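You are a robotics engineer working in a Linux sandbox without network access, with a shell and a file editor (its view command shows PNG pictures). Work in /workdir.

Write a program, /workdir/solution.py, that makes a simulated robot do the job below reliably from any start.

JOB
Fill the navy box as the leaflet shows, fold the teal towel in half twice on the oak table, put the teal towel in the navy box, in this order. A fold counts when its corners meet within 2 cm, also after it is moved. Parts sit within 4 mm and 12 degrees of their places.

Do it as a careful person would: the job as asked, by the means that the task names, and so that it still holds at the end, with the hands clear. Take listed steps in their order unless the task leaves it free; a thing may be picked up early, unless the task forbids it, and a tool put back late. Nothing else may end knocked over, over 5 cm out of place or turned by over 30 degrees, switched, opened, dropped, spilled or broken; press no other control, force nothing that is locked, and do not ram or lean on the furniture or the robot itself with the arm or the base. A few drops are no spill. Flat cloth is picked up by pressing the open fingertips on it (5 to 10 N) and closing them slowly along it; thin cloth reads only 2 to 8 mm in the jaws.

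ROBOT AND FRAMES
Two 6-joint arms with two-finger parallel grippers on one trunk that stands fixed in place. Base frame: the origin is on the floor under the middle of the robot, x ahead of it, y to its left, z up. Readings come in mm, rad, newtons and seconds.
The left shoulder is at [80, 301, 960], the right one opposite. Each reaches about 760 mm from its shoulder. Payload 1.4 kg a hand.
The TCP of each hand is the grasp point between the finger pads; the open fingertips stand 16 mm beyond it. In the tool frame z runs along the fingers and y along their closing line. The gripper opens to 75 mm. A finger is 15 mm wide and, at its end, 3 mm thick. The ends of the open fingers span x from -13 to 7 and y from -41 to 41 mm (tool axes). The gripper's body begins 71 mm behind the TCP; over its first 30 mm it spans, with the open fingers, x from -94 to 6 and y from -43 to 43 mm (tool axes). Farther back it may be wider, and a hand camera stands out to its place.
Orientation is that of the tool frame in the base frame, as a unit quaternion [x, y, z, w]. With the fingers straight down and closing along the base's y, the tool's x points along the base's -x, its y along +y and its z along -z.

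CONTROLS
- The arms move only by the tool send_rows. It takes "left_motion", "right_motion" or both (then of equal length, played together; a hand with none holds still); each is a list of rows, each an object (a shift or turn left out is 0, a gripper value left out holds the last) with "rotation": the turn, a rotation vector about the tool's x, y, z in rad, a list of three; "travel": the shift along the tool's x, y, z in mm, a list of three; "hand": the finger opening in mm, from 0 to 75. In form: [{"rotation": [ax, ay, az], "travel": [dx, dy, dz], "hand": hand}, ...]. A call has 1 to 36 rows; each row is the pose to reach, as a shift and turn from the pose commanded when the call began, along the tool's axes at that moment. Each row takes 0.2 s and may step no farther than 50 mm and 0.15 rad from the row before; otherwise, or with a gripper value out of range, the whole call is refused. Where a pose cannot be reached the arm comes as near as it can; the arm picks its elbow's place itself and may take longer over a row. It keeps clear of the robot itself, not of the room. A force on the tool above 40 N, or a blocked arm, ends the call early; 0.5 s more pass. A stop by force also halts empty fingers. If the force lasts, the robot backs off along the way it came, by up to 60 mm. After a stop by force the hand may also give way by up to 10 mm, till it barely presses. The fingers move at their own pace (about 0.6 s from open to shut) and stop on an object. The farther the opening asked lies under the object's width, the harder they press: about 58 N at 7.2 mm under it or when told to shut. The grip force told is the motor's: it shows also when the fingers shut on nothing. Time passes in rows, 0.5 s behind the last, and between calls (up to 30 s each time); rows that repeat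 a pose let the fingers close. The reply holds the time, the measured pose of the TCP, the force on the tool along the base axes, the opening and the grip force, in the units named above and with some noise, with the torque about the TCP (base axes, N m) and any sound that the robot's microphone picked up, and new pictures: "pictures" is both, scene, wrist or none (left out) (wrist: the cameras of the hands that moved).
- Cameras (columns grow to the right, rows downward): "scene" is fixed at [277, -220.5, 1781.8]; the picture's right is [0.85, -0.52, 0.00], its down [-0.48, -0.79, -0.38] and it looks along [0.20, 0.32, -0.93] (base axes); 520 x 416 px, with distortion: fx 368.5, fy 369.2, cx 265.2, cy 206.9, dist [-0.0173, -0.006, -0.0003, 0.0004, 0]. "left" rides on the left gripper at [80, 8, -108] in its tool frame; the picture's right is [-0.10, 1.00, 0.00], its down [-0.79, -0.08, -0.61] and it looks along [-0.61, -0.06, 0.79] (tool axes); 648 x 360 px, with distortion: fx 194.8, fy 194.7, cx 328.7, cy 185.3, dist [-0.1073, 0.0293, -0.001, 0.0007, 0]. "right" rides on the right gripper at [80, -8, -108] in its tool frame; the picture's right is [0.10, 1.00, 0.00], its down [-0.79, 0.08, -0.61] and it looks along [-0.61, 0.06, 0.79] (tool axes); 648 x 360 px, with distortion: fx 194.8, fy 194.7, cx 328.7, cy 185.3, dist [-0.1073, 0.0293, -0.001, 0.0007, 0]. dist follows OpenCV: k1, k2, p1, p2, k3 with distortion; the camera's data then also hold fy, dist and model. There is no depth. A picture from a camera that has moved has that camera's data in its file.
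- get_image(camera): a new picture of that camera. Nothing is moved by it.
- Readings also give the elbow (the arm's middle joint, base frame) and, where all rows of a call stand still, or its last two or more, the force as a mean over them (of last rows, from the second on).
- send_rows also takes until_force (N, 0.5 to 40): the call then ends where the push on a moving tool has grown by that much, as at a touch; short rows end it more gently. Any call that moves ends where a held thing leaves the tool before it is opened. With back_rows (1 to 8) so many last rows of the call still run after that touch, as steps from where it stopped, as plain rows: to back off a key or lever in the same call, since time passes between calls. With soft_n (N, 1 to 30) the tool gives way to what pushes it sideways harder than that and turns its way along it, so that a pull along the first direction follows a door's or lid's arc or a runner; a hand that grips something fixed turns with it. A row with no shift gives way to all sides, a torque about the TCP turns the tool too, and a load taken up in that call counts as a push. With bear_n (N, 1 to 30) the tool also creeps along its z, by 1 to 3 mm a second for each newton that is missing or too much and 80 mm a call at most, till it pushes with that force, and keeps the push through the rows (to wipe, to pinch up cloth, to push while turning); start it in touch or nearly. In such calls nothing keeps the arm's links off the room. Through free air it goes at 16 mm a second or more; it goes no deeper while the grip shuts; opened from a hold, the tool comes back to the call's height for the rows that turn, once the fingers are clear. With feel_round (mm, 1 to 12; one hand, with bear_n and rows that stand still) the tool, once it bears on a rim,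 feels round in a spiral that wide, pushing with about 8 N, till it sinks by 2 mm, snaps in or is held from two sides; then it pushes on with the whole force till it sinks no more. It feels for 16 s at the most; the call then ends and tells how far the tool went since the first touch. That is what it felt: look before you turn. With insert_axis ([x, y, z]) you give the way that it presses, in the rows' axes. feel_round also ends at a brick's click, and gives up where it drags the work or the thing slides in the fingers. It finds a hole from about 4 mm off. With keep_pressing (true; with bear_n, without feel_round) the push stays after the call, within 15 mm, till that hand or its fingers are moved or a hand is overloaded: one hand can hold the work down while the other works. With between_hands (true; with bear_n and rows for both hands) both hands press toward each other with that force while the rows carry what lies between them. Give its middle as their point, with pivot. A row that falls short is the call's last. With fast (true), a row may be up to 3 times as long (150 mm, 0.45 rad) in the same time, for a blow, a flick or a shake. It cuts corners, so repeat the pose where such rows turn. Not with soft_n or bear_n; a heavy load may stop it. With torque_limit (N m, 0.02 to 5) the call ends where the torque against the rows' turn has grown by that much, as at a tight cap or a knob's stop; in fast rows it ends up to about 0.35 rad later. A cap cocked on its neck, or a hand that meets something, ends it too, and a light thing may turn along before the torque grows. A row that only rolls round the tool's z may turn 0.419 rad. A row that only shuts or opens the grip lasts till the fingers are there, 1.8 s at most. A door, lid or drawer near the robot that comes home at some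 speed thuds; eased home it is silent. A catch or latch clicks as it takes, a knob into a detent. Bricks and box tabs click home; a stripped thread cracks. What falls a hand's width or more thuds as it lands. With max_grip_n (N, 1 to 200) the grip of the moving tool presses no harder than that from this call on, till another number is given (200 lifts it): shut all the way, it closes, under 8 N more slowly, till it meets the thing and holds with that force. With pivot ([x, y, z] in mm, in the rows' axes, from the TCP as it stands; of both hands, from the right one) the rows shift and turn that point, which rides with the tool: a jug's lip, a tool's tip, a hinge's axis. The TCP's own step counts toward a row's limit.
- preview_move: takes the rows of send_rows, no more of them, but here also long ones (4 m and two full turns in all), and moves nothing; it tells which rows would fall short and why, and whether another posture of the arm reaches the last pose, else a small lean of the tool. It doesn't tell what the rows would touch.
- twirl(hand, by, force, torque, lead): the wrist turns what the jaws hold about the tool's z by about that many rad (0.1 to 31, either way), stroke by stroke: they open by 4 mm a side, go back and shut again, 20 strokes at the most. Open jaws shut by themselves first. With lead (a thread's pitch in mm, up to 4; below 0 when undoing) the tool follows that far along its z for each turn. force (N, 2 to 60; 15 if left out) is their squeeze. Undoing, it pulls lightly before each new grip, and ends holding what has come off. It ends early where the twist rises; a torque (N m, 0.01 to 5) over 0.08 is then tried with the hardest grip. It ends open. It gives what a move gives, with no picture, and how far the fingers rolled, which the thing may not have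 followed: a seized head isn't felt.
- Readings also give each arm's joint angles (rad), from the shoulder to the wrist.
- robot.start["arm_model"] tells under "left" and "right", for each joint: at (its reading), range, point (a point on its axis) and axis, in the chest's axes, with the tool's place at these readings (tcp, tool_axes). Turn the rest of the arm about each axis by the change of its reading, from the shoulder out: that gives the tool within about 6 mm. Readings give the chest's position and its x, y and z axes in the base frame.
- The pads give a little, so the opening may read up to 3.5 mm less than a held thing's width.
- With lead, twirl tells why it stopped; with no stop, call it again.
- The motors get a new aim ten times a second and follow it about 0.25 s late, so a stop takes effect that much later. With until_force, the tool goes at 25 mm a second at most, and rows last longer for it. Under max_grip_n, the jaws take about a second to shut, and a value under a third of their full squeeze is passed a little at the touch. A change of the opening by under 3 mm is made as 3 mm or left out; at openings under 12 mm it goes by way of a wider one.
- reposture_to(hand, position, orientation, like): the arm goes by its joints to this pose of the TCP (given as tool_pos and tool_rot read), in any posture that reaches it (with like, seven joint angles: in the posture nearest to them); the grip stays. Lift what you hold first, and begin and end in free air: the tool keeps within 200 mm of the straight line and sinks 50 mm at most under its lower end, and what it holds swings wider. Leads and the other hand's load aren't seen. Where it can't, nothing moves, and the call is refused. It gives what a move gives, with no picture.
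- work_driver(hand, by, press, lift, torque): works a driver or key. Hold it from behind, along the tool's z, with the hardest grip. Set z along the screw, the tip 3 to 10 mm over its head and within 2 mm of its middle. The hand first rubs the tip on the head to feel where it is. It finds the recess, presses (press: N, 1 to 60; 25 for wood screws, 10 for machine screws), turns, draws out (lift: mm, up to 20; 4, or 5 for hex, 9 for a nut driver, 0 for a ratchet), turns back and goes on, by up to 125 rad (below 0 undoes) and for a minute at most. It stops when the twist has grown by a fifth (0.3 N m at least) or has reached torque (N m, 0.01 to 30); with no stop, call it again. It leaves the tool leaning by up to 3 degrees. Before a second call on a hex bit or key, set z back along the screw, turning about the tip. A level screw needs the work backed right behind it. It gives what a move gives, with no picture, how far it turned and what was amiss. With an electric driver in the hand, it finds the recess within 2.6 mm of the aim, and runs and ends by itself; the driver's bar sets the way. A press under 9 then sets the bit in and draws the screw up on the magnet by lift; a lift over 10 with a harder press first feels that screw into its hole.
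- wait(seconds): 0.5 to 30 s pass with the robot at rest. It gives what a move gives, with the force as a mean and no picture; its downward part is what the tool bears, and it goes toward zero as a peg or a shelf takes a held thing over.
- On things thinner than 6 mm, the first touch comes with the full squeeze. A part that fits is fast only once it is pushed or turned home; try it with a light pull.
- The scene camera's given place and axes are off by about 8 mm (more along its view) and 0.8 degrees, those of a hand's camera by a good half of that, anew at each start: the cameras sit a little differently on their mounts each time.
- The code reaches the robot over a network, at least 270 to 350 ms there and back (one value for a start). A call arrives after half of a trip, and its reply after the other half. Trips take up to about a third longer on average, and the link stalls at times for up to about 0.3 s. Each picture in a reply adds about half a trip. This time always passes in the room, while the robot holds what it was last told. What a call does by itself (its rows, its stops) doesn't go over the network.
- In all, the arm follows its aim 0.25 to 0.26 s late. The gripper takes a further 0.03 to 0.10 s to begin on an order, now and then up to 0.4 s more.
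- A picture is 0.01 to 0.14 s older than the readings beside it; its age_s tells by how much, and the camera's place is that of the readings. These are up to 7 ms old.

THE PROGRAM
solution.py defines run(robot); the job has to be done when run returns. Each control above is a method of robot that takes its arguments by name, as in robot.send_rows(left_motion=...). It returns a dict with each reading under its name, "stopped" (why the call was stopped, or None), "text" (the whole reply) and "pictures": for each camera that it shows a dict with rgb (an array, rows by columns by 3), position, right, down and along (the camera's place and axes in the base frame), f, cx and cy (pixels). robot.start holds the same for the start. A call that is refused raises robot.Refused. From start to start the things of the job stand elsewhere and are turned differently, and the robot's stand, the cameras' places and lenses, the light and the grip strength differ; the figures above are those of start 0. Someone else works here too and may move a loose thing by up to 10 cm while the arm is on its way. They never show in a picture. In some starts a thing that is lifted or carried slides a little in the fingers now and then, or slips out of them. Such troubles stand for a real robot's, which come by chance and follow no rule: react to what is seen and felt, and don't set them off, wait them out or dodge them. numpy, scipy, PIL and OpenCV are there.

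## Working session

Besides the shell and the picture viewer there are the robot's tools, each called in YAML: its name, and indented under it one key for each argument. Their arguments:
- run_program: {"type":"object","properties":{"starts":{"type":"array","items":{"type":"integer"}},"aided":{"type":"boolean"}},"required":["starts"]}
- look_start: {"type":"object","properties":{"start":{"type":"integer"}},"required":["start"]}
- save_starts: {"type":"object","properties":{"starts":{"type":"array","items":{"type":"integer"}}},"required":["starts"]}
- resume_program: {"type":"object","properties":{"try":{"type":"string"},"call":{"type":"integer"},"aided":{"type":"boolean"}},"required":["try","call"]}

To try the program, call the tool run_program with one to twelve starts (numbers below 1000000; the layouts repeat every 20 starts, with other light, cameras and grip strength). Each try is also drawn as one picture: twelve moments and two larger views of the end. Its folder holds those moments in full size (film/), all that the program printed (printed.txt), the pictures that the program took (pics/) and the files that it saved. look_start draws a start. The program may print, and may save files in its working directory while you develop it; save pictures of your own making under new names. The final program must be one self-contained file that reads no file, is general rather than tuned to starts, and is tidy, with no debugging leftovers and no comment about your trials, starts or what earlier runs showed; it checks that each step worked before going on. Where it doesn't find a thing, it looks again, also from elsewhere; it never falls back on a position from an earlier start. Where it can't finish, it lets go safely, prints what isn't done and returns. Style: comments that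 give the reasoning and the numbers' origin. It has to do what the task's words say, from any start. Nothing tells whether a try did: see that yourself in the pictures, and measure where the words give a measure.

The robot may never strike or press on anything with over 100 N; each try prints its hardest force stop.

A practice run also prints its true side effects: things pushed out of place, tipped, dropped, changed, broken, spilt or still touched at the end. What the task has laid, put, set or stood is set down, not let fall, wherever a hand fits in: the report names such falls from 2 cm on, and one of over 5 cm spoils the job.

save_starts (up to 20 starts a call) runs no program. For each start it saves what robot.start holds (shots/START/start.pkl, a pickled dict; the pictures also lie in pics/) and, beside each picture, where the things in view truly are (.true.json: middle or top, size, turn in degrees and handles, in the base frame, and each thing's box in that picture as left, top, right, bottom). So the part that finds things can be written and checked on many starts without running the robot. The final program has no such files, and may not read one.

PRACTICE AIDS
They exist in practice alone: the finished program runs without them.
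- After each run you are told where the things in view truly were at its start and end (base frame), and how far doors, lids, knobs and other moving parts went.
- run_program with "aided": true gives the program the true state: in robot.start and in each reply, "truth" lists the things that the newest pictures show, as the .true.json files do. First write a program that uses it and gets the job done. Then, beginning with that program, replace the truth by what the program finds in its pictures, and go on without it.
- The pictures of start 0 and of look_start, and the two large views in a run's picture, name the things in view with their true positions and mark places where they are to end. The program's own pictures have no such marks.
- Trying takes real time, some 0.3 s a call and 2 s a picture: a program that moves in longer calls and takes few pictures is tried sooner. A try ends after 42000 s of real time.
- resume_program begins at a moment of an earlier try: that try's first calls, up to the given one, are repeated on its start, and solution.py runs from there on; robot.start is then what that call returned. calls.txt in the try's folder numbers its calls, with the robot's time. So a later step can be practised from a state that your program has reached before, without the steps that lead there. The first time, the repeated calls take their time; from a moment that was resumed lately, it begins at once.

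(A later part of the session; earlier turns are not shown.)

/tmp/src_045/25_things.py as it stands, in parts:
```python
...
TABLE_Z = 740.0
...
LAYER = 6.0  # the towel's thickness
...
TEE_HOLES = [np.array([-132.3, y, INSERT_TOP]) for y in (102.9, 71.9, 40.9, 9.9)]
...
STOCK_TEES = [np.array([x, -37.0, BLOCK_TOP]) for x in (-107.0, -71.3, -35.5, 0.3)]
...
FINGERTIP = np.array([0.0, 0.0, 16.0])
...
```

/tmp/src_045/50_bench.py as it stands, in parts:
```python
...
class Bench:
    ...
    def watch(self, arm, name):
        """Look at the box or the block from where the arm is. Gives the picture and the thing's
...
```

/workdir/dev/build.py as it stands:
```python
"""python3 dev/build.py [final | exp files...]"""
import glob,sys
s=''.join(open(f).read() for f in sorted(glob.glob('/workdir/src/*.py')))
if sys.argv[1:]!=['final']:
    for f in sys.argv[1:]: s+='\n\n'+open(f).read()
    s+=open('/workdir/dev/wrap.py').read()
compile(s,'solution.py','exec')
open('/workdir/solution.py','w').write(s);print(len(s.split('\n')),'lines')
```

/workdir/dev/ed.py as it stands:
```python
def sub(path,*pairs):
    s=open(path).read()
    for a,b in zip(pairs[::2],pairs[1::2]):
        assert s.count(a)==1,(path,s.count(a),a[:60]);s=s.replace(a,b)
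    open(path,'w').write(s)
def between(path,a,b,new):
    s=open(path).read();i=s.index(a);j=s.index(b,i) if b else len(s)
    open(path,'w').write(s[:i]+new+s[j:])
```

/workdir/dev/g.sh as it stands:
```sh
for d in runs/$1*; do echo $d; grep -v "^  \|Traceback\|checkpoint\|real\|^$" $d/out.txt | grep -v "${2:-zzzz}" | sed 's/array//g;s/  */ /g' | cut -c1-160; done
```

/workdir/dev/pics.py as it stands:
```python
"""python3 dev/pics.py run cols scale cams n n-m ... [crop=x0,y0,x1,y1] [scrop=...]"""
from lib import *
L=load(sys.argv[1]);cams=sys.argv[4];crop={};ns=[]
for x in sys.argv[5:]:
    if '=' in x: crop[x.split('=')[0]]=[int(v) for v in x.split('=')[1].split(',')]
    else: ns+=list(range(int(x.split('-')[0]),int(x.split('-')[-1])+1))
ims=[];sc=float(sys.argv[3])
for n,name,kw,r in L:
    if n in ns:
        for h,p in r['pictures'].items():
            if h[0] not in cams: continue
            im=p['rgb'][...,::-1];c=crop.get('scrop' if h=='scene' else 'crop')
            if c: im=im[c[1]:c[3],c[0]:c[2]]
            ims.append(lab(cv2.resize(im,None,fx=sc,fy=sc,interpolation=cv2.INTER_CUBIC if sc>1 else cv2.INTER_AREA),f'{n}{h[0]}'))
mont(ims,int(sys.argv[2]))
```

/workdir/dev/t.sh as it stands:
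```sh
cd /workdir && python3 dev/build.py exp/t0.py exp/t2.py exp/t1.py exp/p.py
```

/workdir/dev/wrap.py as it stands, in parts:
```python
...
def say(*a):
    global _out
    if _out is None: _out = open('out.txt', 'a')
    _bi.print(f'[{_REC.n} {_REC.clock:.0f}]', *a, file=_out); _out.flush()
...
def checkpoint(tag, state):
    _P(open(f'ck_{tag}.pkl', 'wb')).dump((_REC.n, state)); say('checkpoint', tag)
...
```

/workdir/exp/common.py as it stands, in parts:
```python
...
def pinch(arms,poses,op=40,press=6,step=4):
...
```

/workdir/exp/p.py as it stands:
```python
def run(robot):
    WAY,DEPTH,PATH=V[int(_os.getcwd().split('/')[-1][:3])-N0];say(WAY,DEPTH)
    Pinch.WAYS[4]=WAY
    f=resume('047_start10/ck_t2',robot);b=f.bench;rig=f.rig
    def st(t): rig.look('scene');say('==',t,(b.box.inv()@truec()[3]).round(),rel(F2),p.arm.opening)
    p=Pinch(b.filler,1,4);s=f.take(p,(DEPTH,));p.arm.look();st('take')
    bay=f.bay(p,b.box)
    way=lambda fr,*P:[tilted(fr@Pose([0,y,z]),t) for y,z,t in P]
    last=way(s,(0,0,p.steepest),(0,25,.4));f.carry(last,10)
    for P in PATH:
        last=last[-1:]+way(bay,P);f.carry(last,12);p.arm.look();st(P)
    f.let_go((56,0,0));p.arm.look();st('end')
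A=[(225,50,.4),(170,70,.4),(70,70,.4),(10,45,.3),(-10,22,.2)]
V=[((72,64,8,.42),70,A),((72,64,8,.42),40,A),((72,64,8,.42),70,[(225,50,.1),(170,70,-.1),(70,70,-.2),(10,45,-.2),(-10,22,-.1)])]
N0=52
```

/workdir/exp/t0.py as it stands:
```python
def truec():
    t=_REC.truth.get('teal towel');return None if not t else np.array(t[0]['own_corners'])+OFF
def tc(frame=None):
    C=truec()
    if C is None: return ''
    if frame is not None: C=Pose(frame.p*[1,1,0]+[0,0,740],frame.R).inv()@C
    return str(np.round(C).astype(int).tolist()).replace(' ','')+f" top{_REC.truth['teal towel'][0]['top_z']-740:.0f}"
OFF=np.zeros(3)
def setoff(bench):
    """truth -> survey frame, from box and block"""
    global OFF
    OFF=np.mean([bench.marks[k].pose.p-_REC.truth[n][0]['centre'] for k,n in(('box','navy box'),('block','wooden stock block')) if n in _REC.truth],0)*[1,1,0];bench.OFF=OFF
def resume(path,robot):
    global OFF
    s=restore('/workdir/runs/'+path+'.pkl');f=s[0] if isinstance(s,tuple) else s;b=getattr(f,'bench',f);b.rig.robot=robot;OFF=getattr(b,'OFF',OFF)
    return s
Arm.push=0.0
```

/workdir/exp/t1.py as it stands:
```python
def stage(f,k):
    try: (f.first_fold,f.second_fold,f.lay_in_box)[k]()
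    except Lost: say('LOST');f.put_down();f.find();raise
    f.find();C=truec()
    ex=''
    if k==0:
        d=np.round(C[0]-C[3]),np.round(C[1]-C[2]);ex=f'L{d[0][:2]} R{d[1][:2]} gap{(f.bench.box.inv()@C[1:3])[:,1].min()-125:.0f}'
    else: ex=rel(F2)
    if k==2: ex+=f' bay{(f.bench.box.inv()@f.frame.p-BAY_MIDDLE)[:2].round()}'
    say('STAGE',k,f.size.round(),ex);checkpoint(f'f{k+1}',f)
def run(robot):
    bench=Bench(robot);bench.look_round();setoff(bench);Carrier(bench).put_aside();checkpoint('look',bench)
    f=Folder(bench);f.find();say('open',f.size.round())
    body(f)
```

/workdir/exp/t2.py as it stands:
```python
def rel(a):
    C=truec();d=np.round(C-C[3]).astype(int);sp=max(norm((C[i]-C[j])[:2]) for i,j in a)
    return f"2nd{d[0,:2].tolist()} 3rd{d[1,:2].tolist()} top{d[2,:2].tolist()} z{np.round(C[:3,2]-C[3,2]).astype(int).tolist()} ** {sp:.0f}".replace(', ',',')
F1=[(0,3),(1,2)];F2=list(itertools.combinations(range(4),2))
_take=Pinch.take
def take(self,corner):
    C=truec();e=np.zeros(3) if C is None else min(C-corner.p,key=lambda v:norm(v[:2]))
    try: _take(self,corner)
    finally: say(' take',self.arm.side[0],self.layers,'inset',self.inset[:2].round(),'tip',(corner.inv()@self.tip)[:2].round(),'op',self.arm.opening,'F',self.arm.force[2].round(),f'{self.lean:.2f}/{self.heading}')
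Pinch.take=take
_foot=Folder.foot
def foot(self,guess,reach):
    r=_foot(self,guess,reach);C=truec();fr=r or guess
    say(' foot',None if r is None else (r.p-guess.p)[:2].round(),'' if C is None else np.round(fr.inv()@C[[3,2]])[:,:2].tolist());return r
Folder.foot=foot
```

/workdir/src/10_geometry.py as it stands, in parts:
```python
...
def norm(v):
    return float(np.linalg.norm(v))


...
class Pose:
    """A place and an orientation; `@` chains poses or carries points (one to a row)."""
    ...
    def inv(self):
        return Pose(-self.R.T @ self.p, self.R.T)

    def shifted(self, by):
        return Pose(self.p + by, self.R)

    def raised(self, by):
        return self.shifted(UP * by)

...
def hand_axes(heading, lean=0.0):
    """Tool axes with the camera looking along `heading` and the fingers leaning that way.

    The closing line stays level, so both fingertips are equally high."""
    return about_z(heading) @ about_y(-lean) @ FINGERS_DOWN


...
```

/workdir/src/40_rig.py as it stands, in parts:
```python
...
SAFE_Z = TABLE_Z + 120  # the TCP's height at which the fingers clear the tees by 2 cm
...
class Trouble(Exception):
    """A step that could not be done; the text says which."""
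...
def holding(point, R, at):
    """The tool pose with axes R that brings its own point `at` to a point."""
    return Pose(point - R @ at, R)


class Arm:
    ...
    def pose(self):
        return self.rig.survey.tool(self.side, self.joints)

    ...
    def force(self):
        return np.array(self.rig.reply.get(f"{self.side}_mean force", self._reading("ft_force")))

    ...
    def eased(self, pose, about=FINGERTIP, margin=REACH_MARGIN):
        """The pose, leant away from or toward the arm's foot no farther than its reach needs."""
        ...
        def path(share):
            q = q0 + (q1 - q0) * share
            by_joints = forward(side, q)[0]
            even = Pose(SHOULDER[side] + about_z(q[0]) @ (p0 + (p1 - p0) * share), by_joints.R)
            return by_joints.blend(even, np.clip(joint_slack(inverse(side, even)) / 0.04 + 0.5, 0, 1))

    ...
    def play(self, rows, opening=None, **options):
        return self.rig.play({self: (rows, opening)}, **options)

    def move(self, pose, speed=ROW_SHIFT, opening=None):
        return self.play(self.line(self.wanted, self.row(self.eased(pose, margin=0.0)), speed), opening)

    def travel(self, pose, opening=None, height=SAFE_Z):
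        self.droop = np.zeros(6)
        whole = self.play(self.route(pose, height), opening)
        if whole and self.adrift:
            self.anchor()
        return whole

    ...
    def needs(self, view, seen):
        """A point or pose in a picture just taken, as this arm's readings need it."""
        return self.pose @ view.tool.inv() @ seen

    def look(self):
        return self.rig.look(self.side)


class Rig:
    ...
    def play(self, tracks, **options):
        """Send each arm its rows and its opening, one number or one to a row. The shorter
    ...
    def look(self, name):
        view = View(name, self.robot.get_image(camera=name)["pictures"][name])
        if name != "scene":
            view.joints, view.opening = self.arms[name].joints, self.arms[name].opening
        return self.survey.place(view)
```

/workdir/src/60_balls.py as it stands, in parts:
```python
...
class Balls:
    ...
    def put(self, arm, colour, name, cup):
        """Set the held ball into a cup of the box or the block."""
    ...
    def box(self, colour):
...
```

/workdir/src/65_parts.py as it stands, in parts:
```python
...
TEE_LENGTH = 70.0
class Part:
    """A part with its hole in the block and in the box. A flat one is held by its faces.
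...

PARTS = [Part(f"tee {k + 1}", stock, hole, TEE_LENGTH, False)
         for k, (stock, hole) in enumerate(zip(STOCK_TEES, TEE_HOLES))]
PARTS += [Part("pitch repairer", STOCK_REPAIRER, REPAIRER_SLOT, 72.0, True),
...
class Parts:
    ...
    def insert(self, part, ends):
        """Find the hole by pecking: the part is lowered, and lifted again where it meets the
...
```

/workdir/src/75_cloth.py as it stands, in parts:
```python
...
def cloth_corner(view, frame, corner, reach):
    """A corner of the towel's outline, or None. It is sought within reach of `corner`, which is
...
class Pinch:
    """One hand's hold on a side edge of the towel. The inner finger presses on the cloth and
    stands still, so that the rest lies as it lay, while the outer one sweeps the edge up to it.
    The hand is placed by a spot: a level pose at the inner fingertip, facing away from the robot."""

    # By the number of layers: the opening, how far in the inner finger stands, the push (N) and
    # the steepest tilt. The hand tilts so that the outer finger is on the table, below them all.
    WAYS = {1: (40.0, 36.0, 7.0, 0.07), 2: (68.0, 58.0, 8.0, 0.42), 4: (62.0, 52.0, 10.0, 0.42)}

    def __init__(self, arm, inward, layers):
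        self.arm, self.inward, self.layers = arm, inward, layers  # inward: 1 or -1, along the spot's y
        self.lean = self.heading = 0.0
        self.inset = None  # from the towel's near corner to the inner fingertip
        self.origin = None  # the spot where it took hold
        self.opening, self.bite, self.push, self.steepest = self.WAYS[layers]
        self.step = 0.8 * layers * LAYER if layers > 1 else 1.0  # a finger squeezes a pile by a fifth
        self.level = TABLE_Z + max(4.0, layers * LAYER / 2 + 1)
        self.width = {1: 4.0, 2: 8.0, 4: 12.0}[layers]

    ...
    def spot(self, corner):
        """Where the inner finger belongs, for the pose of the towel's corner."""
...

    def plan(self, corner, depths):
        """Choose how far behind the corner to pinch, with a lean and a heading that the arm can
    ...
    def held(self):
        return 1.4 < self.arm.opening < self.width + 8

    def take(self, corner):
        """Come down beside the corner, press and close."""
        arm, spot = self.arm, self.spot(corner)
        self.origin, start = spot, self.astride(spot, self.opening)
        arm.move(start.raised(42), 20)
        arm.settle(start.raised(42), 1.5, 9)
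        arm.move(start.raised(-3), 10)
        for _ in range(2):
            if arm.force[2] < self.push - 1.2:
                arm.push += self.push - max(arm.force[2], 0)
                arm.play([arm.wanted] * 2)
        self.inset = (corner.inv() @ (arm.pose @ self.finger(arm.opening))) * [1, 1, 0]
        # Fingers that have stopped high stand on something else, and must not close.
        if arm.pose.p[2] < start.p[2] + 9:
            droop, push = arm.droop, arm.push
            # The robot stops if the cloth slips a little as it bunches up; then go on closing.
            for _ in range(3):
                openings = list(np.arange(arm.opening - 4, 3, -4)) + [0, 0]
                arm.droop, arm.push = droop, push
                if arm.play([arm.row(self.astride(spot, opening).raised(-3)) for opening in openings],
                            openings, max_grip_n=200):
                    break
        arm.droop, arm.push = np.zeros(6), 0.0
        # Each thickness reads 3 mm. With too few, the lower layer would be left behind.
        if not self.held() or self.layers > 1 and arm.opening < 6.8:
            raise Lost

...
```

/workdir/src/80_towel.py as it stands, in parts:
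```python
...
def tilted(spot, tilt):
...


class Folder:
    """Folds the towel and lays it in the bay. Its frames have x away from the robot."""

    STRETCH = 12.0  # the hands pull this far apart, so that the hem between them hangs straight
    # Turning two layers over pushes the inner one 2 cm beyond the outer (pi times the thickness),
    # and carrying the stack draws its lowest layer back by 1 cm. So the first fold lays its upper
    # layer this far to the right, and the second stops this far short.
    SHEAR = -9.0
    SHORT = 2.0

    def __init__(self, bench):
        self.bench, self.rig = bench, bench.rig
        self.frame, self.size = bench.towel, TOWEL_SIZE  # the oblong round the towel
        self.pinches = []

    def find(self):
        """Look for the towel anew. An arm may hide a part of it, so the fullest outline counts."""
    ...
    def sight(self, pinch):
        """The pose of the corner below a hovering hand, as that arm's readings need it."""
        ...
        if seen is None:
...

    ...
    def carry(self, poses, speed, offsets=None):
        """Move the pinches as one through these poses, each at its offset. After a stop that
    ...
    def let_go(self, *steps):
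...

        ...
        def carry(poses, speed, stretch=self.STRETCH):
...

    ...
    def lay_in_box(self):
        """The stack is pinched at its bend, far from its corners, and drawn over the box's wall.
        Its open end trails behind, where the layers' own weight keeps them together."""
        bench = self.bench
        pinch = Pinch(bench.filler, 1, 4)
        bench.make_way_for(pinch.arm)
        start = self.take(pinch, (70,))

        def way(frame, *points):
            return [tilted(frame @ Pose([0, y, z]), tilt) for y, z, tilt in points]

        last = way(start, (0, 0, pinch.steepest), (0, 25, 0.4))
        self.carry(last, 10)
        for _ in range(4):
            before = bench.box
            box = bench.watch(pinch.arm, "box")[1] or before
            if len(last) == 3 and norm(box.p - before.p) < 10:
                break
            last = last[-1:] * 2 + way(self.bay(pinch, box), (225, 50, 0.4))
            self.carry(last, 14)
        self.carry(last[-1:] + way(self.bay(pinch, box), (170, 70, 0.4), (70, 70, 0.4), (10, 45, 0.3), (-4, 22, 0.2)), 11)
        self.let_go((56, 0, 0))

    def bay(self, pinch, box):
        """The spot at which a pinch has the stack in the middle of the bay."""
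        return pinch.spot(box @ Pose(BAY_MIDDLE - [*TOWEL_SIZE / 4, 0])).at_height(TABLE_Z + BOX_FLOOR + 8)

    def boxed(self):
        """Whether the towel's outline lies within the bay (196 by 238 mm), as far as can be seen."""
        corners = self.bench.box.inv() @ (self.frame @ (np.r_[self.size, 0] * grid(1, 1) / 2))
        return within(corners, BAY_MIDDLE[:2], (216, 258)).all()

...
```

View /workdir/view/a.png

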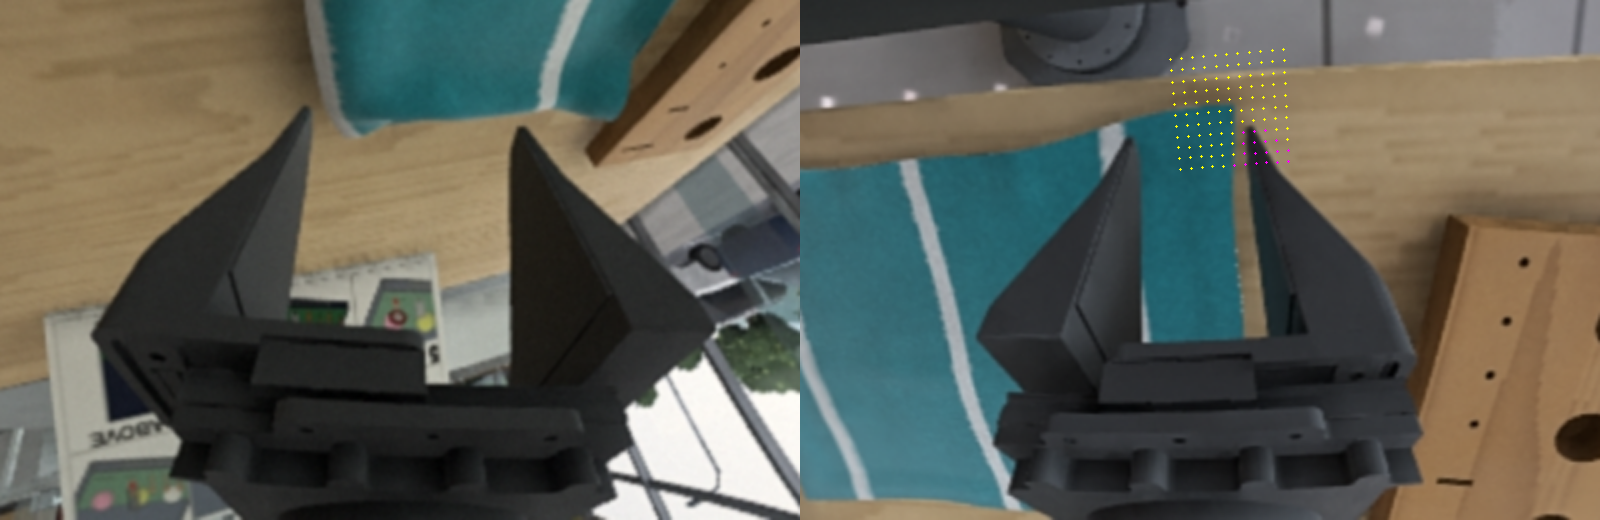

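```bash
cd /workdir && python3 - <<'E'
import sys;sys.path.insert(0,'dev')
from ed import *
between('src/80_towel.py','    def corner(self, pinch):','    def carry(self, poses','''    def sight(self, pinch, depths):
        """Hover by the near corner on a pinch's side. Gives its pose, as that arm's readings
        need it. A finger may hide it, so it is sought from up to three places."""
        arm = pinch.arm
        corner = np.r_[self.size * [-0.5, -0.5 * pinch.inward], LAYER * pinch.layers / 2]
        if pinch.plan(self.frame @ Pose(corner), depths) == math.inf:
            raise Trouble("the towel lies out of reach")
        astride = pinch.astride(pinch.spot(self.frame @ Pose(corner)), pinch.opening)
        for inward, height in ((0, 70), (-25, 80), (45, 110)):
            shift = self.frame.R @ [min(45 - pinch.inset[0], 0), inward * pinch.inward, height]
            arm.travel(arm.eased(astride.shifted(shift)), pinch.opening, TABLE_Z + 80 if inward else SAFE_Z)
            view = arm.look()
            seen = cloth_corner(view, self.frame, corner, 30)
            if seen is not None:
                return Pose(arm.needs(view, seen), self.frame.R)
        raise Lost

    def take(self, pinch, depths):
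        corner = self.sight(pinch, depths)
        if pinch.plan(corner, depths) == math.inf:
            raise Trouble("the towel lies out of reach")
        self.pinches.append(pinch)
        pinch.take(corner)
        return pinch.spot(corner)

''')
E
sed -i 's/^N0=52/N0=53/' exp/p.py; sh dev/t.sh
```

```text
2394 lines
```

resume_program:
  try: "047_start10"
  call: 310
  aided: true

```text
start 10: the program ran to its end; ended at 647 s after 29 calls; force stops 0; side effects: none; picture: runs/053_start10/film.png
truly, at the start (base frame, mm): white gift ball middle [520.0, 450.0, 761.0], turned -154.0 degrees; yellow gift ball middle [711.0, 340.0, 761.0], turned -168.0 degrees; pink gift ball middle [628.0, 258.0, 761.0], turned -13.0 degrees; orange golf tee middle [351.0, 290.0, 781.0], turned -92.0 degrees; orange golf tee middle [386.0, 290.0, 781.0], turned -92.0 degrees; orange golf tee middle [422.0, 289.0, 781.0], turned -92.0 degrees; orange golf tee middle [458.0, 287.0, 781.0], turned -92.0 degrees; silver pitch repairer middle [506.0, 285.0, 782.0], turned -92.0 degrees; red ball marker middle [556.0, 284.0, 766.0], turned -92.0 degrees; teal towel middle [558.0, 37.0, 743.0], its own corners [[421.0, 240.0, 743.0], [409.0, -141.0, 743.0], [686.0, -160.0, 743.0], [698.0, 220.0, 745.0]], 100% lying open; oak table top [640.0, 0.0, 740.0], turned -90.0 degrees; navy box top [561.0, -335.0, 746.0], turned -90.0 degrees; navy box middle [500.0, -335.0, 757.0], turned -90.0 degrees; wooden stock block middle [458.0, 324.0, 751.0], turned -92.0 degrees
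truly, at the end (base frame, mm): white gift ball middle [427.0, -260.0, 777.0], turned -15.0 degrees; yellow gift ball middle [427.0, -335.0, 777.0], turned 64.0 degrees; pink gift ball middle [427.0, -410.0, 777.0], turned -162.0 degrees; orange golf tee middle [368.0, -232.0, 781.0], turned -112.0 degrees; orange golf tee middle [369.0, -293.0, 781.0], turned -119.0 degrees; orange golf tee middle [368.0, -325.0, 781.0], turned -122.0 degrees; teal towel middle [568.0, -323.0, 759.0], its own corners [[499.0, -224.0, 755.0], [502.0, -241.0, 767.0], [499.0, -251.0, 769.0], [502.0, -224.0, 749.0]], 28% lying open; oak table top [640.0, 0.0, 740.0], turned -90.0 degrees; navy box top [561.0, -335.0, 746.0], turned -90.0 degrees; navy box middle [500.0, -335.0, 757.0], turned -90.0 degrees; wooden stock block middle [457.0, 466.0, 751.0], turned -92.0 degrees
```

```bash
cd /workdir && sh dev/g.sh 053
```

```text
runs/053_start10
[0 595] (72, 64, 8, 0.42) 70
[317 617] take r 4 inset [68. 62.] tip [74. 59.] op 8.7 F 9.0 0.30/0.0
[319 617] == take [-162. 668. 3.] 2nd[-2,7] 3rd[2,-4] top[3,-14] z[4,19,21] ** 22 8.7
[323 628] == (225, 50, 0.4) [-15. 308. 3.] 2nd[-3,8] 3rd[3,-3] top[5,-13] z[4,19,21] ** 22 8.4
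[326 631] == (170, 70, 0.4) [ -3. 247. 3.] 2nd[-3,8] 3rd[2,-3] top[4,-13] z[4,18,20] ** 22 8.4
[329 635] == (70, 70, 0.4) [ 3. 164. 3.] 2nd[-4,0] 3rd[1,-3] top[-2,-15] z[8,38,51] ** 15 8.4
[332 638] == (10, 45, 0.3) [ 1. 120. 10.] 2nd[-3,0] 3rd[1,-17] top[-2,-26] z[6,17,19] ** 26 8.4
[335 640] == (-10, 22, 0.2) [ 2. 113. 9.] 2nd[-3,0] 3rd[0,-17] top[-3,-27] z[6,18,20] ** 27 8.4
[339 645] == end [ 2. 113. 9.] 2nd[-3,0] 3rd[0,-17] top[-3,-27] z[6,18,20] ** 27 56.3
```

```bash
cd /workdir && python3 dev/pics.py 053 4 0.9 r 318 322 328 331 334 338 crop=150,0,600,300 && cp view/a.png view/b.png && python3 dev/pics.py 053 4 1.9 s 323 326 329 332 335 339 scrop=170,120,380,290 && python3 -c "
import cv2,numpy as np
a=cv2.imread('view/a.png');b=cv2.imread('view/b.png');w=min(a.shape[1],b.shape[1]);cv2.imwrite('view/a.png',np.vstack([b[:,:w],a[:,:w]]))"
```

```text
(no output)
```

View /workdir/view/a.png

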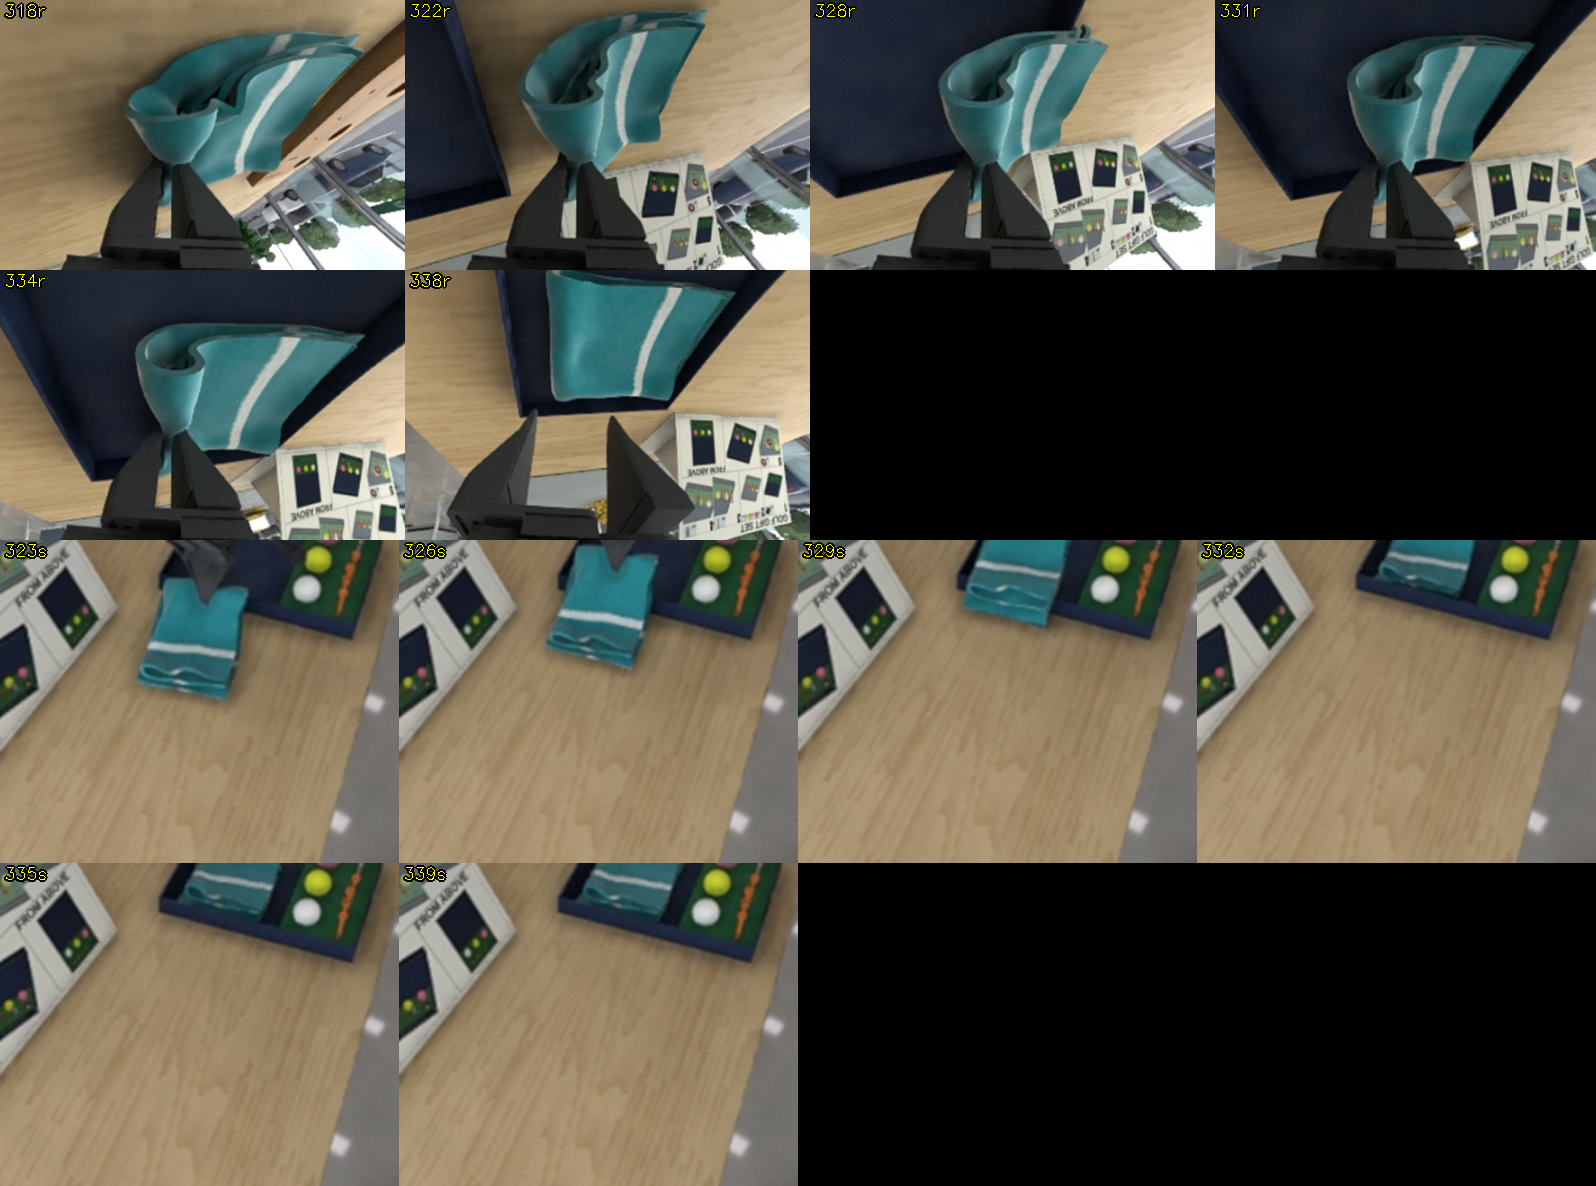

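```bash
cd /workdir && cat > exp/p.py <<'E'
def run(robot):
    WAY,DEPTH,PATH,(dx,dy,push,dist)=V[int(_os.getcwd().split('/')[-1][:3])-N0];say(WAY,DEPTH)
    Pinch.WAYS[4]=WAY
    f=resume('047_start10/ck_t2',robot);b=f.bench;rig=f.rig
    def st(t): rig.look('scene');say('==',t,(b.box.inv()@truec()[3]).round(),rel(F2),p.arm.opening)
    p=Pinch(b.filler,1,4);s=f.take(p,(DEPTH,));st('take');arm=p.arm
    bay=f.bay(p,b.box)
    way=lambda fr,*P:[tilted(fr@Pose([0,y,z]),t) for y,z,t in P]
    last=way(s,(0,0,p.steepest),(0,25,.4));f.carry(last,10)
    f.carry(last[-1:]+way(bay,*PATH),12);arm.look()
    f.let_go((56,0,0));arm.look();st('end');checkpoint('in',f)
    for k in range(2):
        c=truec()[2];P=holding(c+[dx,-dy,0],hand_axes(0,.1),FINGERTIP)
        arm.move(P.raised(50),20,0);arm.look();arm.move(P.raised(-2),8);F0=arm.force[2]
        arm.push=push-max(F0,0);arm.play([arm.wanted]*2);p0=arm.pose.p;F1=arm.force
        arm.move(P.shifted([0,dist,-2]),4);say('drag',(arm.pose.p-p0).round(),F0,F1,arm.force,(arm.pose.p-P.p)[2].round());arm.push=0
        arm.move(arm.pose.raised(50),10);arm.look();st('drag')
A=[(225,50,.4),(170,70,.4),(70,70,.4),(10,45,.3),(-22,22,.2)]
V=[((62,54,8,.42),40,A,(35,45,3,15)),((48,40,8,.42),70,[(225,50,.2),(170,60,0),(70,60,0),(10,40,0),(-22,22,0)],(35,45,1.5,15))]
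N0=54
E
sh dev/t.sh
```

```text
2399 lines
```

resume_program:
  try: "047_start10"
  call: 310
  aided: true

```text
start 10: the program ran to its end; ended at 656 s after 33 calls; force stops 0; side effects: none; picture: runs/054_start10/film.png
truly, at the start (base frame, mm): white gift ball middle [520.0, 450.0, 761.0], turned -154.0 degrees; yellow gift ball middle [711.0, 340.0, 761.0], turned -168.0 degrees; pink gift ball middle [628.0, 258.0, 761.0], turned -13.0 degrees; orange golf tee middle [351.0, 290.0, 781.0], turned -92.0 degrees; orange golf tee middle [386.0, 290.0, 781.0], turned -92.0 degrees; orange golf tee middle [422.0, 289.0, 781.0], turned -92.0 degrees; orange golf tee middle [458.0, 287.0, 781.0], turned -92.0 degrees; silver pitch repairer middle [506.0, 285.0, 782.0], turned -92.0 degrees; red ball marker middle [556.0, 284.0, 766.0], turned -92.0 degrees; teal towel middle [558.0, 37.0, 743.0], its own corners [[421.0, 240.0, 743.0], [409.0, -141.0, 743.0], [686.0, -160.0, 743.0], [698.0, 220.0, 745.0]], 100% lying open; oak table top [640.0, 0.0, 740.0], turned -90.0 degrees; navy box top [561.0, -335.0, 746.0], turned -90.0 degrees; navy box middle [500.0, -335.0, 757.0], turned -90.0 degrees; wooden stock block middle [458.0, 324.0, 751.0], turned -92.0 degrees
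truly, at the end (base frame, mm): white gift ball middle [427.0, -260.0, 777.0], turned -15.0 degrees; yellow gift ball middle [427.0, -335.0, 777.0], turned 64.0 degrees; pink gift ball middle [427.0, -410.0, 777.0], turned -162.0 degrees; orange golf tee middle [368.0, -232.0, 781.0], turned -112.0 degrees; orange golf tee middle [369.0, -264.0, 781.0], turned -119.0 degrees; orange golf tee middle [369.0, -293.0, 781.0], turned -119.0 degrees; orange golf tee middle [368.0, -325.0, 781.0], turned -122.0 degrees; teal towel middle [544.0, -331.0, 758.0], its own corners [[464.0, -243.0, 754.0], [466.0, -257.0, 767.0], [464.0, -267.0, 769.0], [469.0, -246.0, 749.0]], 27% lying open; oak table top [640.0, 0.0, 740.0], turned -90.0 degrees; navy box top [561.0, -335.0, 746.0], turned -90.0 degrees; navy box middle [500.0, -335.0, 757.0], turned -90.0 degrees; wooden stock block middle [457.0, 466.0, 751.0], turned -92.0 degrees
```

resume_program:
  try: "047_start10"
  call: 310
  aided: true

```text
start 10: the program ran to its end; ended at 658 s after 32 calls; force stops 0; side effects: none; picture: runs/055_start10/film.png
truly, at the start (base frame, mm): white gift ball middle [520.0, 450.0, 761.0], turned -154.0 degrees; yellow gift ball middle [711.0, 340.0, 761.0], turned -168.0 degrees; pink gift ball middle [628.0, 258.0, 761.0], turned -13.0 degrees; orange golf tee middle [351.0, 290.0, 781.0], turned -92.0 degrees; orange golf tee middle [386.0, 290.0, 781.0], turned -92.0 degrees; orange golf tee middle [422.0, 289.0, 781.0], turned -92.0 degrees; orange golf tee middle [458.0, 287.0, 781.0], turned -92.0 degrees; silver pitch repairer middle [506.0, 285.0, 782.0], turned -92.0 degrees; red ball marker middle [556.0, 284.0, 766.0], turned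 -92.0 degrees; teal towel middle [558.0, 37.0, 743.0], its own corners [[421.0, 240.0, 743.0], [409.0, -141.0, 743.0], [686.0, -160.0, 743.0], [698.0, 220.0, 745.0]], 100% lying open; oak table top [640.0, 0.0, 740.0], turned -90.0 degrees; navy box top [561.0, -335.0, 746.0], turned -90.0 degrees; navy box middle [500.0, -335.0, 757.0], turned -90.0 degrees; wooden stock block middle [458.0, 324.0, 751.0], turned -92.0 degrees
truly, at the end (base frame, mm): white gift ball middle [427.0, -260.0, 777.0], turned -15.0 degrees; yellow gift ball middle [427.0, -335.0, 777.0], turned 64.0 degrees; pink gift ball middle [427.0, -410.0, 777.0], turned -162.0 degrees; orange golf tee middle [368.0, -232.0, 781.0], turned -112.0 degrees; orange golf tee middle [369.0, -293.0, 781.0], turned -119.0 degrees; orange golf tee middle [368.0, -325.0, 781.0], turned -122.0 degrees; teal towel middle [565.0, -350.0, 759.0], its own corners [[497.0, -256.0, 755.0], [500.0, -261.0, 767.0], [499.0, -267.0, 771.0], [499.0, -258.0, 749.0]], 26% lying open; oak table top [640.0, 0.0, 740.0], turned -90.0 degrees; navy box top [561.0, -335.0, 746.0], turned -90.0 degrees; navy box middle [500.0, -335.0, 757.0], turned -90.0 degrees; wooden stock block middle [457.0, 466.0, 751.0], turned -92.0 degrees
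```

```bash
cd /workdir && sh dev/g.sh 054;sh dev/g.sh 055
```

```text
runs/054_start10
[0 595] (62, 54, 8, 0.42) 40
[318 613] take r 4 inset [41. 53.] tip [46. 47.] op 11.3 F 9.0 0.20/0.0
[319 613] == take [-161. 666. 3.] 2nd[-2,7] 3rd[0,-7] top[0,-18] z[4,19,20] ** 25 11.3
[327 633] == end [-35. 75. 9.] 2nd[-1,1] 3rd[-1,-14] top[-2,-24] z[19,22,23] ** 25 56.3
[332 642] drag [ 1. 12. 0.] 0.1 [-0.2 1.1 1.8] [ 1.3 -1.2 0.5] -8.0
[335 644] == drag [-33. 82. 9.] 2nd[-2,3] 3rd[-2,-11] top[-4,-21] z[17,19,21] ** 24 0.0
[340 653] drag [ 0. 12. 1.] -0.6 [ 0.2 -0.1 2.2] [-1.4 -1.3 1.1] -7.0
[343 655] == drag [-30. 91. 9.] 2nd[-5,3] 3rd[-3,-11] top[-5,-21] z[5,18,20] ** 24 0.0
runs/055_start10
[0 595] (48, 40, 8, 0.42) 70
[317 616] take r 4 inset [68. 39.] tip [69. 39.] op 8.7 F 9.0 0.20/0.0
[318 616] == take [-159. 663. 3.] 2nd[-2,7] 3rd[3,-1] top[5,-11] z[4,19,21] ** 19 8.7
[326 635] == end [-3. 71. 9.] 2nd[-2,2] 3rd[1,-4] top[-1,-12] z[6,18,20] ** 14 55.7
[331 644] drag [ 0. 11. 0.] -0.1 [-1.2 0.7 1.9] [ 1.9 -0.9 1.1] -5.0
[334 646] == drag [-0. 79. 9.] 2nd[-2,2] 3rd[1,-3] top[-1,-12] z[6,18,20] ** 14 0.0
[339 655] drag [ 1. 14. 3.] 0.4 [0.3 0.9 0.5] [ 0.3 -0.2 0.3] -3.0
[342 657] == drag [-0. 79. 9.] 2nd[-2,2] 3rd[1,-3] top[0,-9] z[6,18,22] ** 11 0.0
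```

```bash
cd /workdir
python3 - <<'E'
s=open('exp/p.py').read()
s=s[:s.index("    for k in range(2)")]+'''
V=[((48,40,8,.42),70,[(225,50,.2),(170,60,0),(70,60,0),(20,40,0),(0,22,0)],(0,)*4),((42,34,8,.42),70,[(225,50,.2),(170,60,-.15),(70,60,-.15),(20,40,-.15),(0,22,-.15)],(0,)*4)]
N0=56
'''
open('exp/p.py','w').write(s)
E
sh dev/t.sh; grep -n "tee 2\|approach\|head\|carry" runs/047_start1/out.txt | sed 's/  */ /g' | cut -c1-190 | sed -n 1,40p
```

```text
2393 lines
14:[36 84] Arm.approach (P[474.6 465.7 782.4]y-108.1,8,3.00) -> True [-1.6, 0.9, -0.9] [0.9 0.9 0. ] droop[0.0, 0.0, 0.0]
18:[49 108] Arm.approach (P[471.9 493.4 766.9]y180.0,5,2.50) -> True [-0.4, 0.7, 1.7] [-1.1 -0.7 0.1] droop[2.2, -0.1, 3.3]
24:[66 130] Carrier.carry (P[431.6 43.4 746. ]y-0.0) -> None T[439.0, 172.0, 756.0]t0z[744.0, 767.0] droop[0. 0. 0.] z843
26:[72 140] Arm.approach (P[445. 230.6 771.1]y177.9,5,2.50) -> True [1.0, 1.3, 0.6] [0.3 0. 1.3] droop[2.4, 1.0, 0.8]
32:[92 165] Carrier.carry (P[431.6 43.4 746. ]y-0.0) -> None T[430.0, 46.0, 756.0]t0z[744.0, 767.0] droop[0. 0. 0.] z816
37:[99 181] Arm.approach (P[356.1 78.6 789.6]y-128.9,8,3.00) -> True [0.1, -1.7, -1.4] [-3.2 -3.7 0.7] droop[0.0, 0.0, 0.0]
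43:[114 210] Arm.approach (P[615.5 483.9 772. ]y-162.2,8,3.00) -> True [0.9, 1.6, 1.6] [-0.6 0.8 0.3] droop[0.7, 3.1, 0.8]
49:[128 241] Arm.approach (P[357.8 79.2 790.7]y-128.3,8,3.00) -> True [-1.0, -0.7, -0.7] [-0.6 -1.3 0.4] droop[0.0, 0.0, 0.0]
55:[142 267] Arm.approach (P[300.6 424.7 772.9]y-151.2,8,3.00) -> True [-1.4, -0.9, -0.1] [ 0. 0.5 -0.2] droop[0.0, 0.0, 0.0]
61:[156 299] Arm.approach (P[357. 78.7 789.6]y-128.1,8,3.00) -> True [-0.4, -0.7, -0.1] [-0.4 -0.7 0.5] droop[0.0, 0.0, 0.0]
66:[166 315] head [4.7, -5.6, 0.0]
67:[168 317] head [0.6, -0.1, 0.0]
68:[169 320] Arm.approach (P[333.4 0.6 820.8]y-130.9,8) -> True [-1.1, -1.3, -0.8] [-2.3 -1.8 0.3] droop[0.0, 0.0, 0.0]
72:[182 342] head [5.3, -4.9, 0.0]
73:[184 344] head [0.1, -0.1, 0.0]
74:[186 348] Arm.approach (P[369. 2.3 820.7]y-134.3,8) -> False [1.1, -0.5, 4.9] [-0.4 0.2 4. ] droop[1.7, 0.5, -4.0]
75:[188 351] Parts.take (tee 2) -> None w25.8
76:[190 352] head [5.5, -5.0, -0.0]
77:[192 354] head [0.1, -0.1, 0.0]
78:[194 358] Arm.approach (P[369.6 2.4 820.4]y-134.4,8) -> False [1.2, 0.1, 5.5] [-0.3 0.6 3.4] droop[1.6, 0.9, -2.7]
79:[196 361] Parts.take (tee 2) -> None w25.8
80:[198 363] head [6.1, -5.1, -0.0]
81:[200 364] head [0.1, -0.1, 0.0]
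82:[202 369] Arm.approach (P[371.2 3. 820.5]y-134.4,8) -> False [1.8, 0.1, 6.4] [0.5 1. 3. ] droop[1.7, 0.2, -4.0]
83:[204 372] Parts.take (tee 2) -> None w25.8
84:[206 373] head [6.5, -4.8, 0.0]
85:[208 375] head [-0.0, -0.1, 0.0]
86:[209 378] Arm.approach (P[372.8 5.1 820.7]y-134.5,8) -> False [-1.8, -0.8, 3.9] [1. 1.5 4.1] droop[0.0, 0.0, 0.0]
87:[211 380] Parts.take (tee 2) -> None w25.8
88:[213 382] head [6.6, -4.9, 0.0]
89:[215 384] head [-0.1, -0.3, 0.0]
90:[216 386] Arm.approach (P[374. 4.5 820.5]y-134.4,8) -> False [-2.3, 0.4, 4.8] [-1. 1.8 4.7] droop[0.0, 0.0, 0.0]
91:[218 389] Parts.take (tee 2) -> None w25.8
92:[218 389] NOTE box tee 2 the tee 2 is not in its place
93:[223 403] Arm.approach (P[437.6 110.5 769.7]y-178.2,5,2.50) -> True [-1.5, -0.3, -0.7] [ 2.4 -1.7 -0.2] droop[0.0, 0.0, 0.0]
99:[244 431] Carrier.carry (P[470. 434.6 740. ]y-0.1) -> None T[472.0, 433.0, 751.0]t0z[740.0, 762.0] droop[0. 0. 0.] z809
```

resume_program:
  try: "047_start10"
  call: 310
  aided: true

```text
start 10: the program ran to its end; ended at 632 s after 16 calls; force stops 0; side effects: none; picture: runs/056_start10/film.png
truly, at the start (base frame, mm): white gift ball middle [520.0, 450.0, 761.0], turned -154.0 degrees; yellow gift ball middle [711.0, 340.0, 761.0], turned -168.0 degrees; pink gift ball middle [628.0, 258.0, 761.0], turned -13.0 degrees; orange golf tee middle [351.0, 290.0, 781.0], turned -92.0 degrees; orange golf tee middle [386.0, 290.0, 781.0], turned -92.0 degrees; orange golf tee middle [422.0, 289.0, 781.0], turned -92.0 degrees; orange golf tee middle [458.0, 287.0, 781.0], turned -92.0 degrees; silver pitch repairer middle [506.0, 285.0, 782.0], turned -92.0 degrees; red ball marker middle [556.0, 284.0, 766.0], turned -92.0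 degrees; teal towel middle [558.0, 37.0, 743.0], its own corners [[421.0, 240.0, 743.0], [409.0, -141.0, 743.0], [686.0, -160.0, 743.0], [698.0, 220.0, 745.0]], 100% lying open; oak table top [640.0, 0.0, 740.0], turned -90.0 degrees; navy box top [561.0, -335.0, 746.0], turned -90.0 degrees; navy box middle [500.0, -335.0, 757.0], turned -90.0 degrees; wooden stock block middle [458.0, 324.0, 751.0], turned -92.0 degrees
truly, at the end (base frame, mm): white gift ball middle [427.0, -260.0, 777.0], turned -15.0 degrees; yellow gift ball middle [427.0, -335.0, 777.0], turned 64.0 degrees; pink gift ball middle [427.0, -410.0, 777.0], turned -162.0 degrees; orange golf tee middle [368.0, -232.0, 781.0], turned -112.0 degrees; orange golf tee middle [369.0, -293.0, 781.0], turned -119.0 degrees; orange golf tee middle [368.0, -325.0, 781.0], turned -122.0 degrees; teal towel middle [568.0, -333.0, 758.0], its own corners [[501.0, -235.0, 755.0], [503.0, -247.0, 767.0], [500.0, -254.0, 770.0], [503.0, -238.0, 749.0]], 27% lying open; oak table top [640.0, 0.0, 740.0], turned -90.0 degrees; navy box top [561.0, -335.0, 746.0], turned -90.0 degrees; navy box middle [500.0, -335.0, 757.0], turned -90.0 degrees; wooden stock block middle [457.0, 466.0, 751.0], turned -92.0 degrees
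```

resume_program:
  try: "047_start10"
  call: 310
  aided: true

```text
start 10: the program ran to its end; ended at 616 s after 7 calls; force stops 0; side effects: giftset towel is still touched; picture: runs/057_start10/film.png
truly, at the start (base frame, mm): white gift ball middle [520.0, 450.0, 761.0], turned -154.0 degrees; yellow gift ball middle [711.0, 340.0, 761.0], turned -168.0 degrees; pink gift ball middle [628.0, 258.0, 761.0], turned -13.0 degrees; orange golf tee middle [351.0, 290.0, 781.0], turned -92.0 degrees; orange golf tee middle [386.0, 290.0, 781.0], turned -92.0 degrees; orange golf tee middle [422.0, 289.0, 781.0], turned -92.0 degrees; orange golf tee middle [458.0, 287.0, 781.0], turned -92.0 degrees; silver pitch repairer middle [506.0, 285.0, 782.0], turned -92.0 degrees; red ball marker middle [556.0, 284.0, 766.0], turned -92.0 degrees; teal towel middle [558.0, 37.0, 743.0], its own corners [[421.0, 240.0, 743.0], [409.0, -141.0, 743.0], [686.0, -160.0, 743.0], [698.0, 220.0, 745.0]], 100% lying open; oak table top [640.0, 0.0, 740.0], turned -90.0 degrees; navy box top [561.0, -335.0, 746.0], turned -90.0 degrees; navy box middle [500.0, -335.0, 757.0], turned -90.0 degrees; wooden stock block middle [458.0, 324.0, 751.0], turned -92.0 degrees
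truly, at the end (base frame, mm): white gift ball middle [427.0, -260.0, 777.0], turned -15.0 degrees; yellow gift ball middle [427.0, -335.0, 777.0], turned 64.0 degrees; pink gift ball middle [427.0, -410.0, 777.0], turned -162.0 degrees; teal towel middle [413.0, 246.0, 752.0], its own corners [[344.0, 340.0, 747.0], [348.0, 332.0, 763.0], [348.0, 322.0, 764.0], [345.0, 333.0, 743.0]], 25% lying open; oak table top [640.0, 0.0, 740.0], turned -90.0 degrees; navy box top [561.0, -335.0, 746.0], turned -90.0 degrees; wooden stock block middle [457.0, 466.0, 751.0], turned -92.0 degrees; leaflet middle [833.0, 52.0, 873.0], turned -97.0 degrees
ution.py", line 2331, in run
    p=Pinch(b.filler,1,4);s=f.take(p,(DEPTH,));st('take');arm=p.arm
                            ~~~~~~^^^^^^^^^^^^
  File "solution.py", line 2059, in take
    pinch.take(corner)
    ~~~~~~~~~~^^^^^^^^
  File "solution.py", line 2300, in take
    try: _take(self,corner)
         ~~~~~^^^^^^^^^^^^^
  File "solution.py", line 1977, in take
    raise Lost
<run_path>.Lost
```

```bash
cd /workdir && sh dev/g.sh 056;sh dev/g.sh 057
```

```text
runs/056_start10
[0 595] (48, 40, 8, 0.42) 70
[317 612] take r 4 inset [69. 39.] tip [71. 40.] op 8.4 F 9.0 0.20/0.0
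[318 612] == take [-158. 666. 3.] 2nd[-2,7] 3rd[3,-1] top[4,-11] z[4,19,21] ** 19 8.4
[326 631] == end [ 4. 99. 9.] 2nd[-2,3] 3rd[0,-9] top[-3,-16] z[6,18,21] ** 19 56.0
runs/057_start10
[0 595] (42, 34, 8, 0.42) 70
[317 616] take r 4 inset [72. 36.] tip [73. 29.] op 6.7 F 9.0 0.20/0.0
<run_path>.Lost
```

```bash
cd /workdir
python3 - <<'E'
import sys;sys.path.insert(0,'dev')
from ed import *
sub('src/75_cloth.py','4: (62.0, 52.0, 10.0, 0.42)','4: (48.0, 40.0, 8.0, 0.42)','{1: 4.0, 2: 8.0, 4: 12.0}[layers]','4.0 if layers == 1 else 8.0',
'self.layers > 1 and arm.opening < 6.8','arm.opening < {1: 0, 2: 6.8, 4: 5.5}[self.layers]','1.4 < self.arm.opening < self.width + 8','1.4 < self.arm.opening < 8 + 3 * self.layers')
between('src/80_towel.py','        last = way(start, (0, 0, pinch.steepest), (0, 25, 0.4))','    def bay(self','''        last = way(start, (0, 0, pinch.steepest), (0, 25, 0.4))
        self.carry(last, 10)
        # It stops short of the wall, and goes on once the box is seen to have stayed put.
        for look in range(4):
            before = bench.box
            box = bench.watch(pinch.arm, "box")[1] or before
            bay = self.bay(pinch, box)
            ahead = (bay.inv() @ last[-1].p)[1]
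            if look and norm(box.p - before.p) < 10:
                break
            last = last[-1:] + way(bay, (min(ahead, 225), 50, 0.2))
            self.carry(last, 14)
        rest = [(y, z, -0.05) for y, z in ((170, 60), (70, 60), (15, 40)) if y < ahead]
        self.carry(last[-1:] + way(bay, *rest, (-12, 22, -0.05)), 12)
        self.let_go((52, 0, 0))

''')
sub('src/80_towel.py','SHORT = 2.0','SHORT = -3.0','(216, 258)','(226, 274)')
sub('src/65_parts.py','''PARTS = [Part(f"tee {k + 1}", stock, hole, TEE_LENGTH, False)
         for k, (stock, hole) in enumerate(zip(STOCK_TEES, TEE_HOLES))]''','''# The farthest tee goes first: the fingers' slanting backs would meet one that stood beyond.
PARTS = [Part(f"tee {k + 1}", stock, hole, TEE_LENGTH, False)
         for k, (stock, hole) in enumerate(zip(STOCK_TEES[::-1], TEE_HOLES))]''')
E
grep -n "STOCK_TEES" src/25*; sh dev/b.sh; cat dev/t_dry.py | head -30
```

```text
57:STOCK_TEES = [np.array([x, -37.0, BLOCK_TOP]) for x in (-107.0, -71.3, -35.5, 0.3)]
2432 lines
"""kinematic dry run of the towel steps: least slack / room per stage"""
from ideal import *
import lib
G=lib.__dict__
for s in [int(a) for a in sys.argv[1:]] or range(20):
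  o=[]
  for d in (0,95):
    B,C=ideal(s);rig=B.rig;rig.reply=dict(rig.reply);W=[9,999,0]
    def play(tracks,**kw):
        for arm,(rows,op) in tracks.items():
            for q in rows:
                W[0]=min(W[0],joint_slack(q));W[1]=min(W[1],stand_gap(arm.side,q))
            for a,b in zip([arm.wanted]+list(rows),rows): W[2]=max(W[2],np.abs(a-b).max())
            arm.wanted=rows[-1]
            if op is not None: rig.reply[arm.side+'_gripper_width']=max(3,np.ravel(op)[-1])
        return True
    rig.play=play;Arm.joints=property(lambda a:a.__dict__.get('wanted') if 'wanted' in a.__dict__ else joints_of(a.side,a._reading('joint angles')))
    Arm.look=lambda a:None;Arm.needs=lambda a,v,x:x;rig.robot.wait=lambda **k:0
    G['cloth_corner']=lambda v,fr,c,r:fr@c
    f=Folder(B);foot=f.bed()@Pose([d,-10,0]);f.foot=lambda g,r:foot.at_height(g.p[2])
    for k,(step,fr,size) in enumerate(((f.first_fold,Pose([*C.mean(0)[:2],740],B.towel.R),TOWEL_SIZE),(f.second_fold,foot@Pose([70,0,0]),TOWEL_SIZE*[.5,1]),(f.lay_in_box,foot@Pose([70,-95,0]),TOWEL_SIZE/2))):
        B.park();W[:]=9,999,0;f.frame,f.size=fr,size
        try: step();o.append(f'{W[0]:5.2f},{W[1]:3.0f},{W[2]:.2f}')
        except Trouble as e: o.append(str(e));f.pinches=[]
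  print(s,*o,sep=' | ')
```

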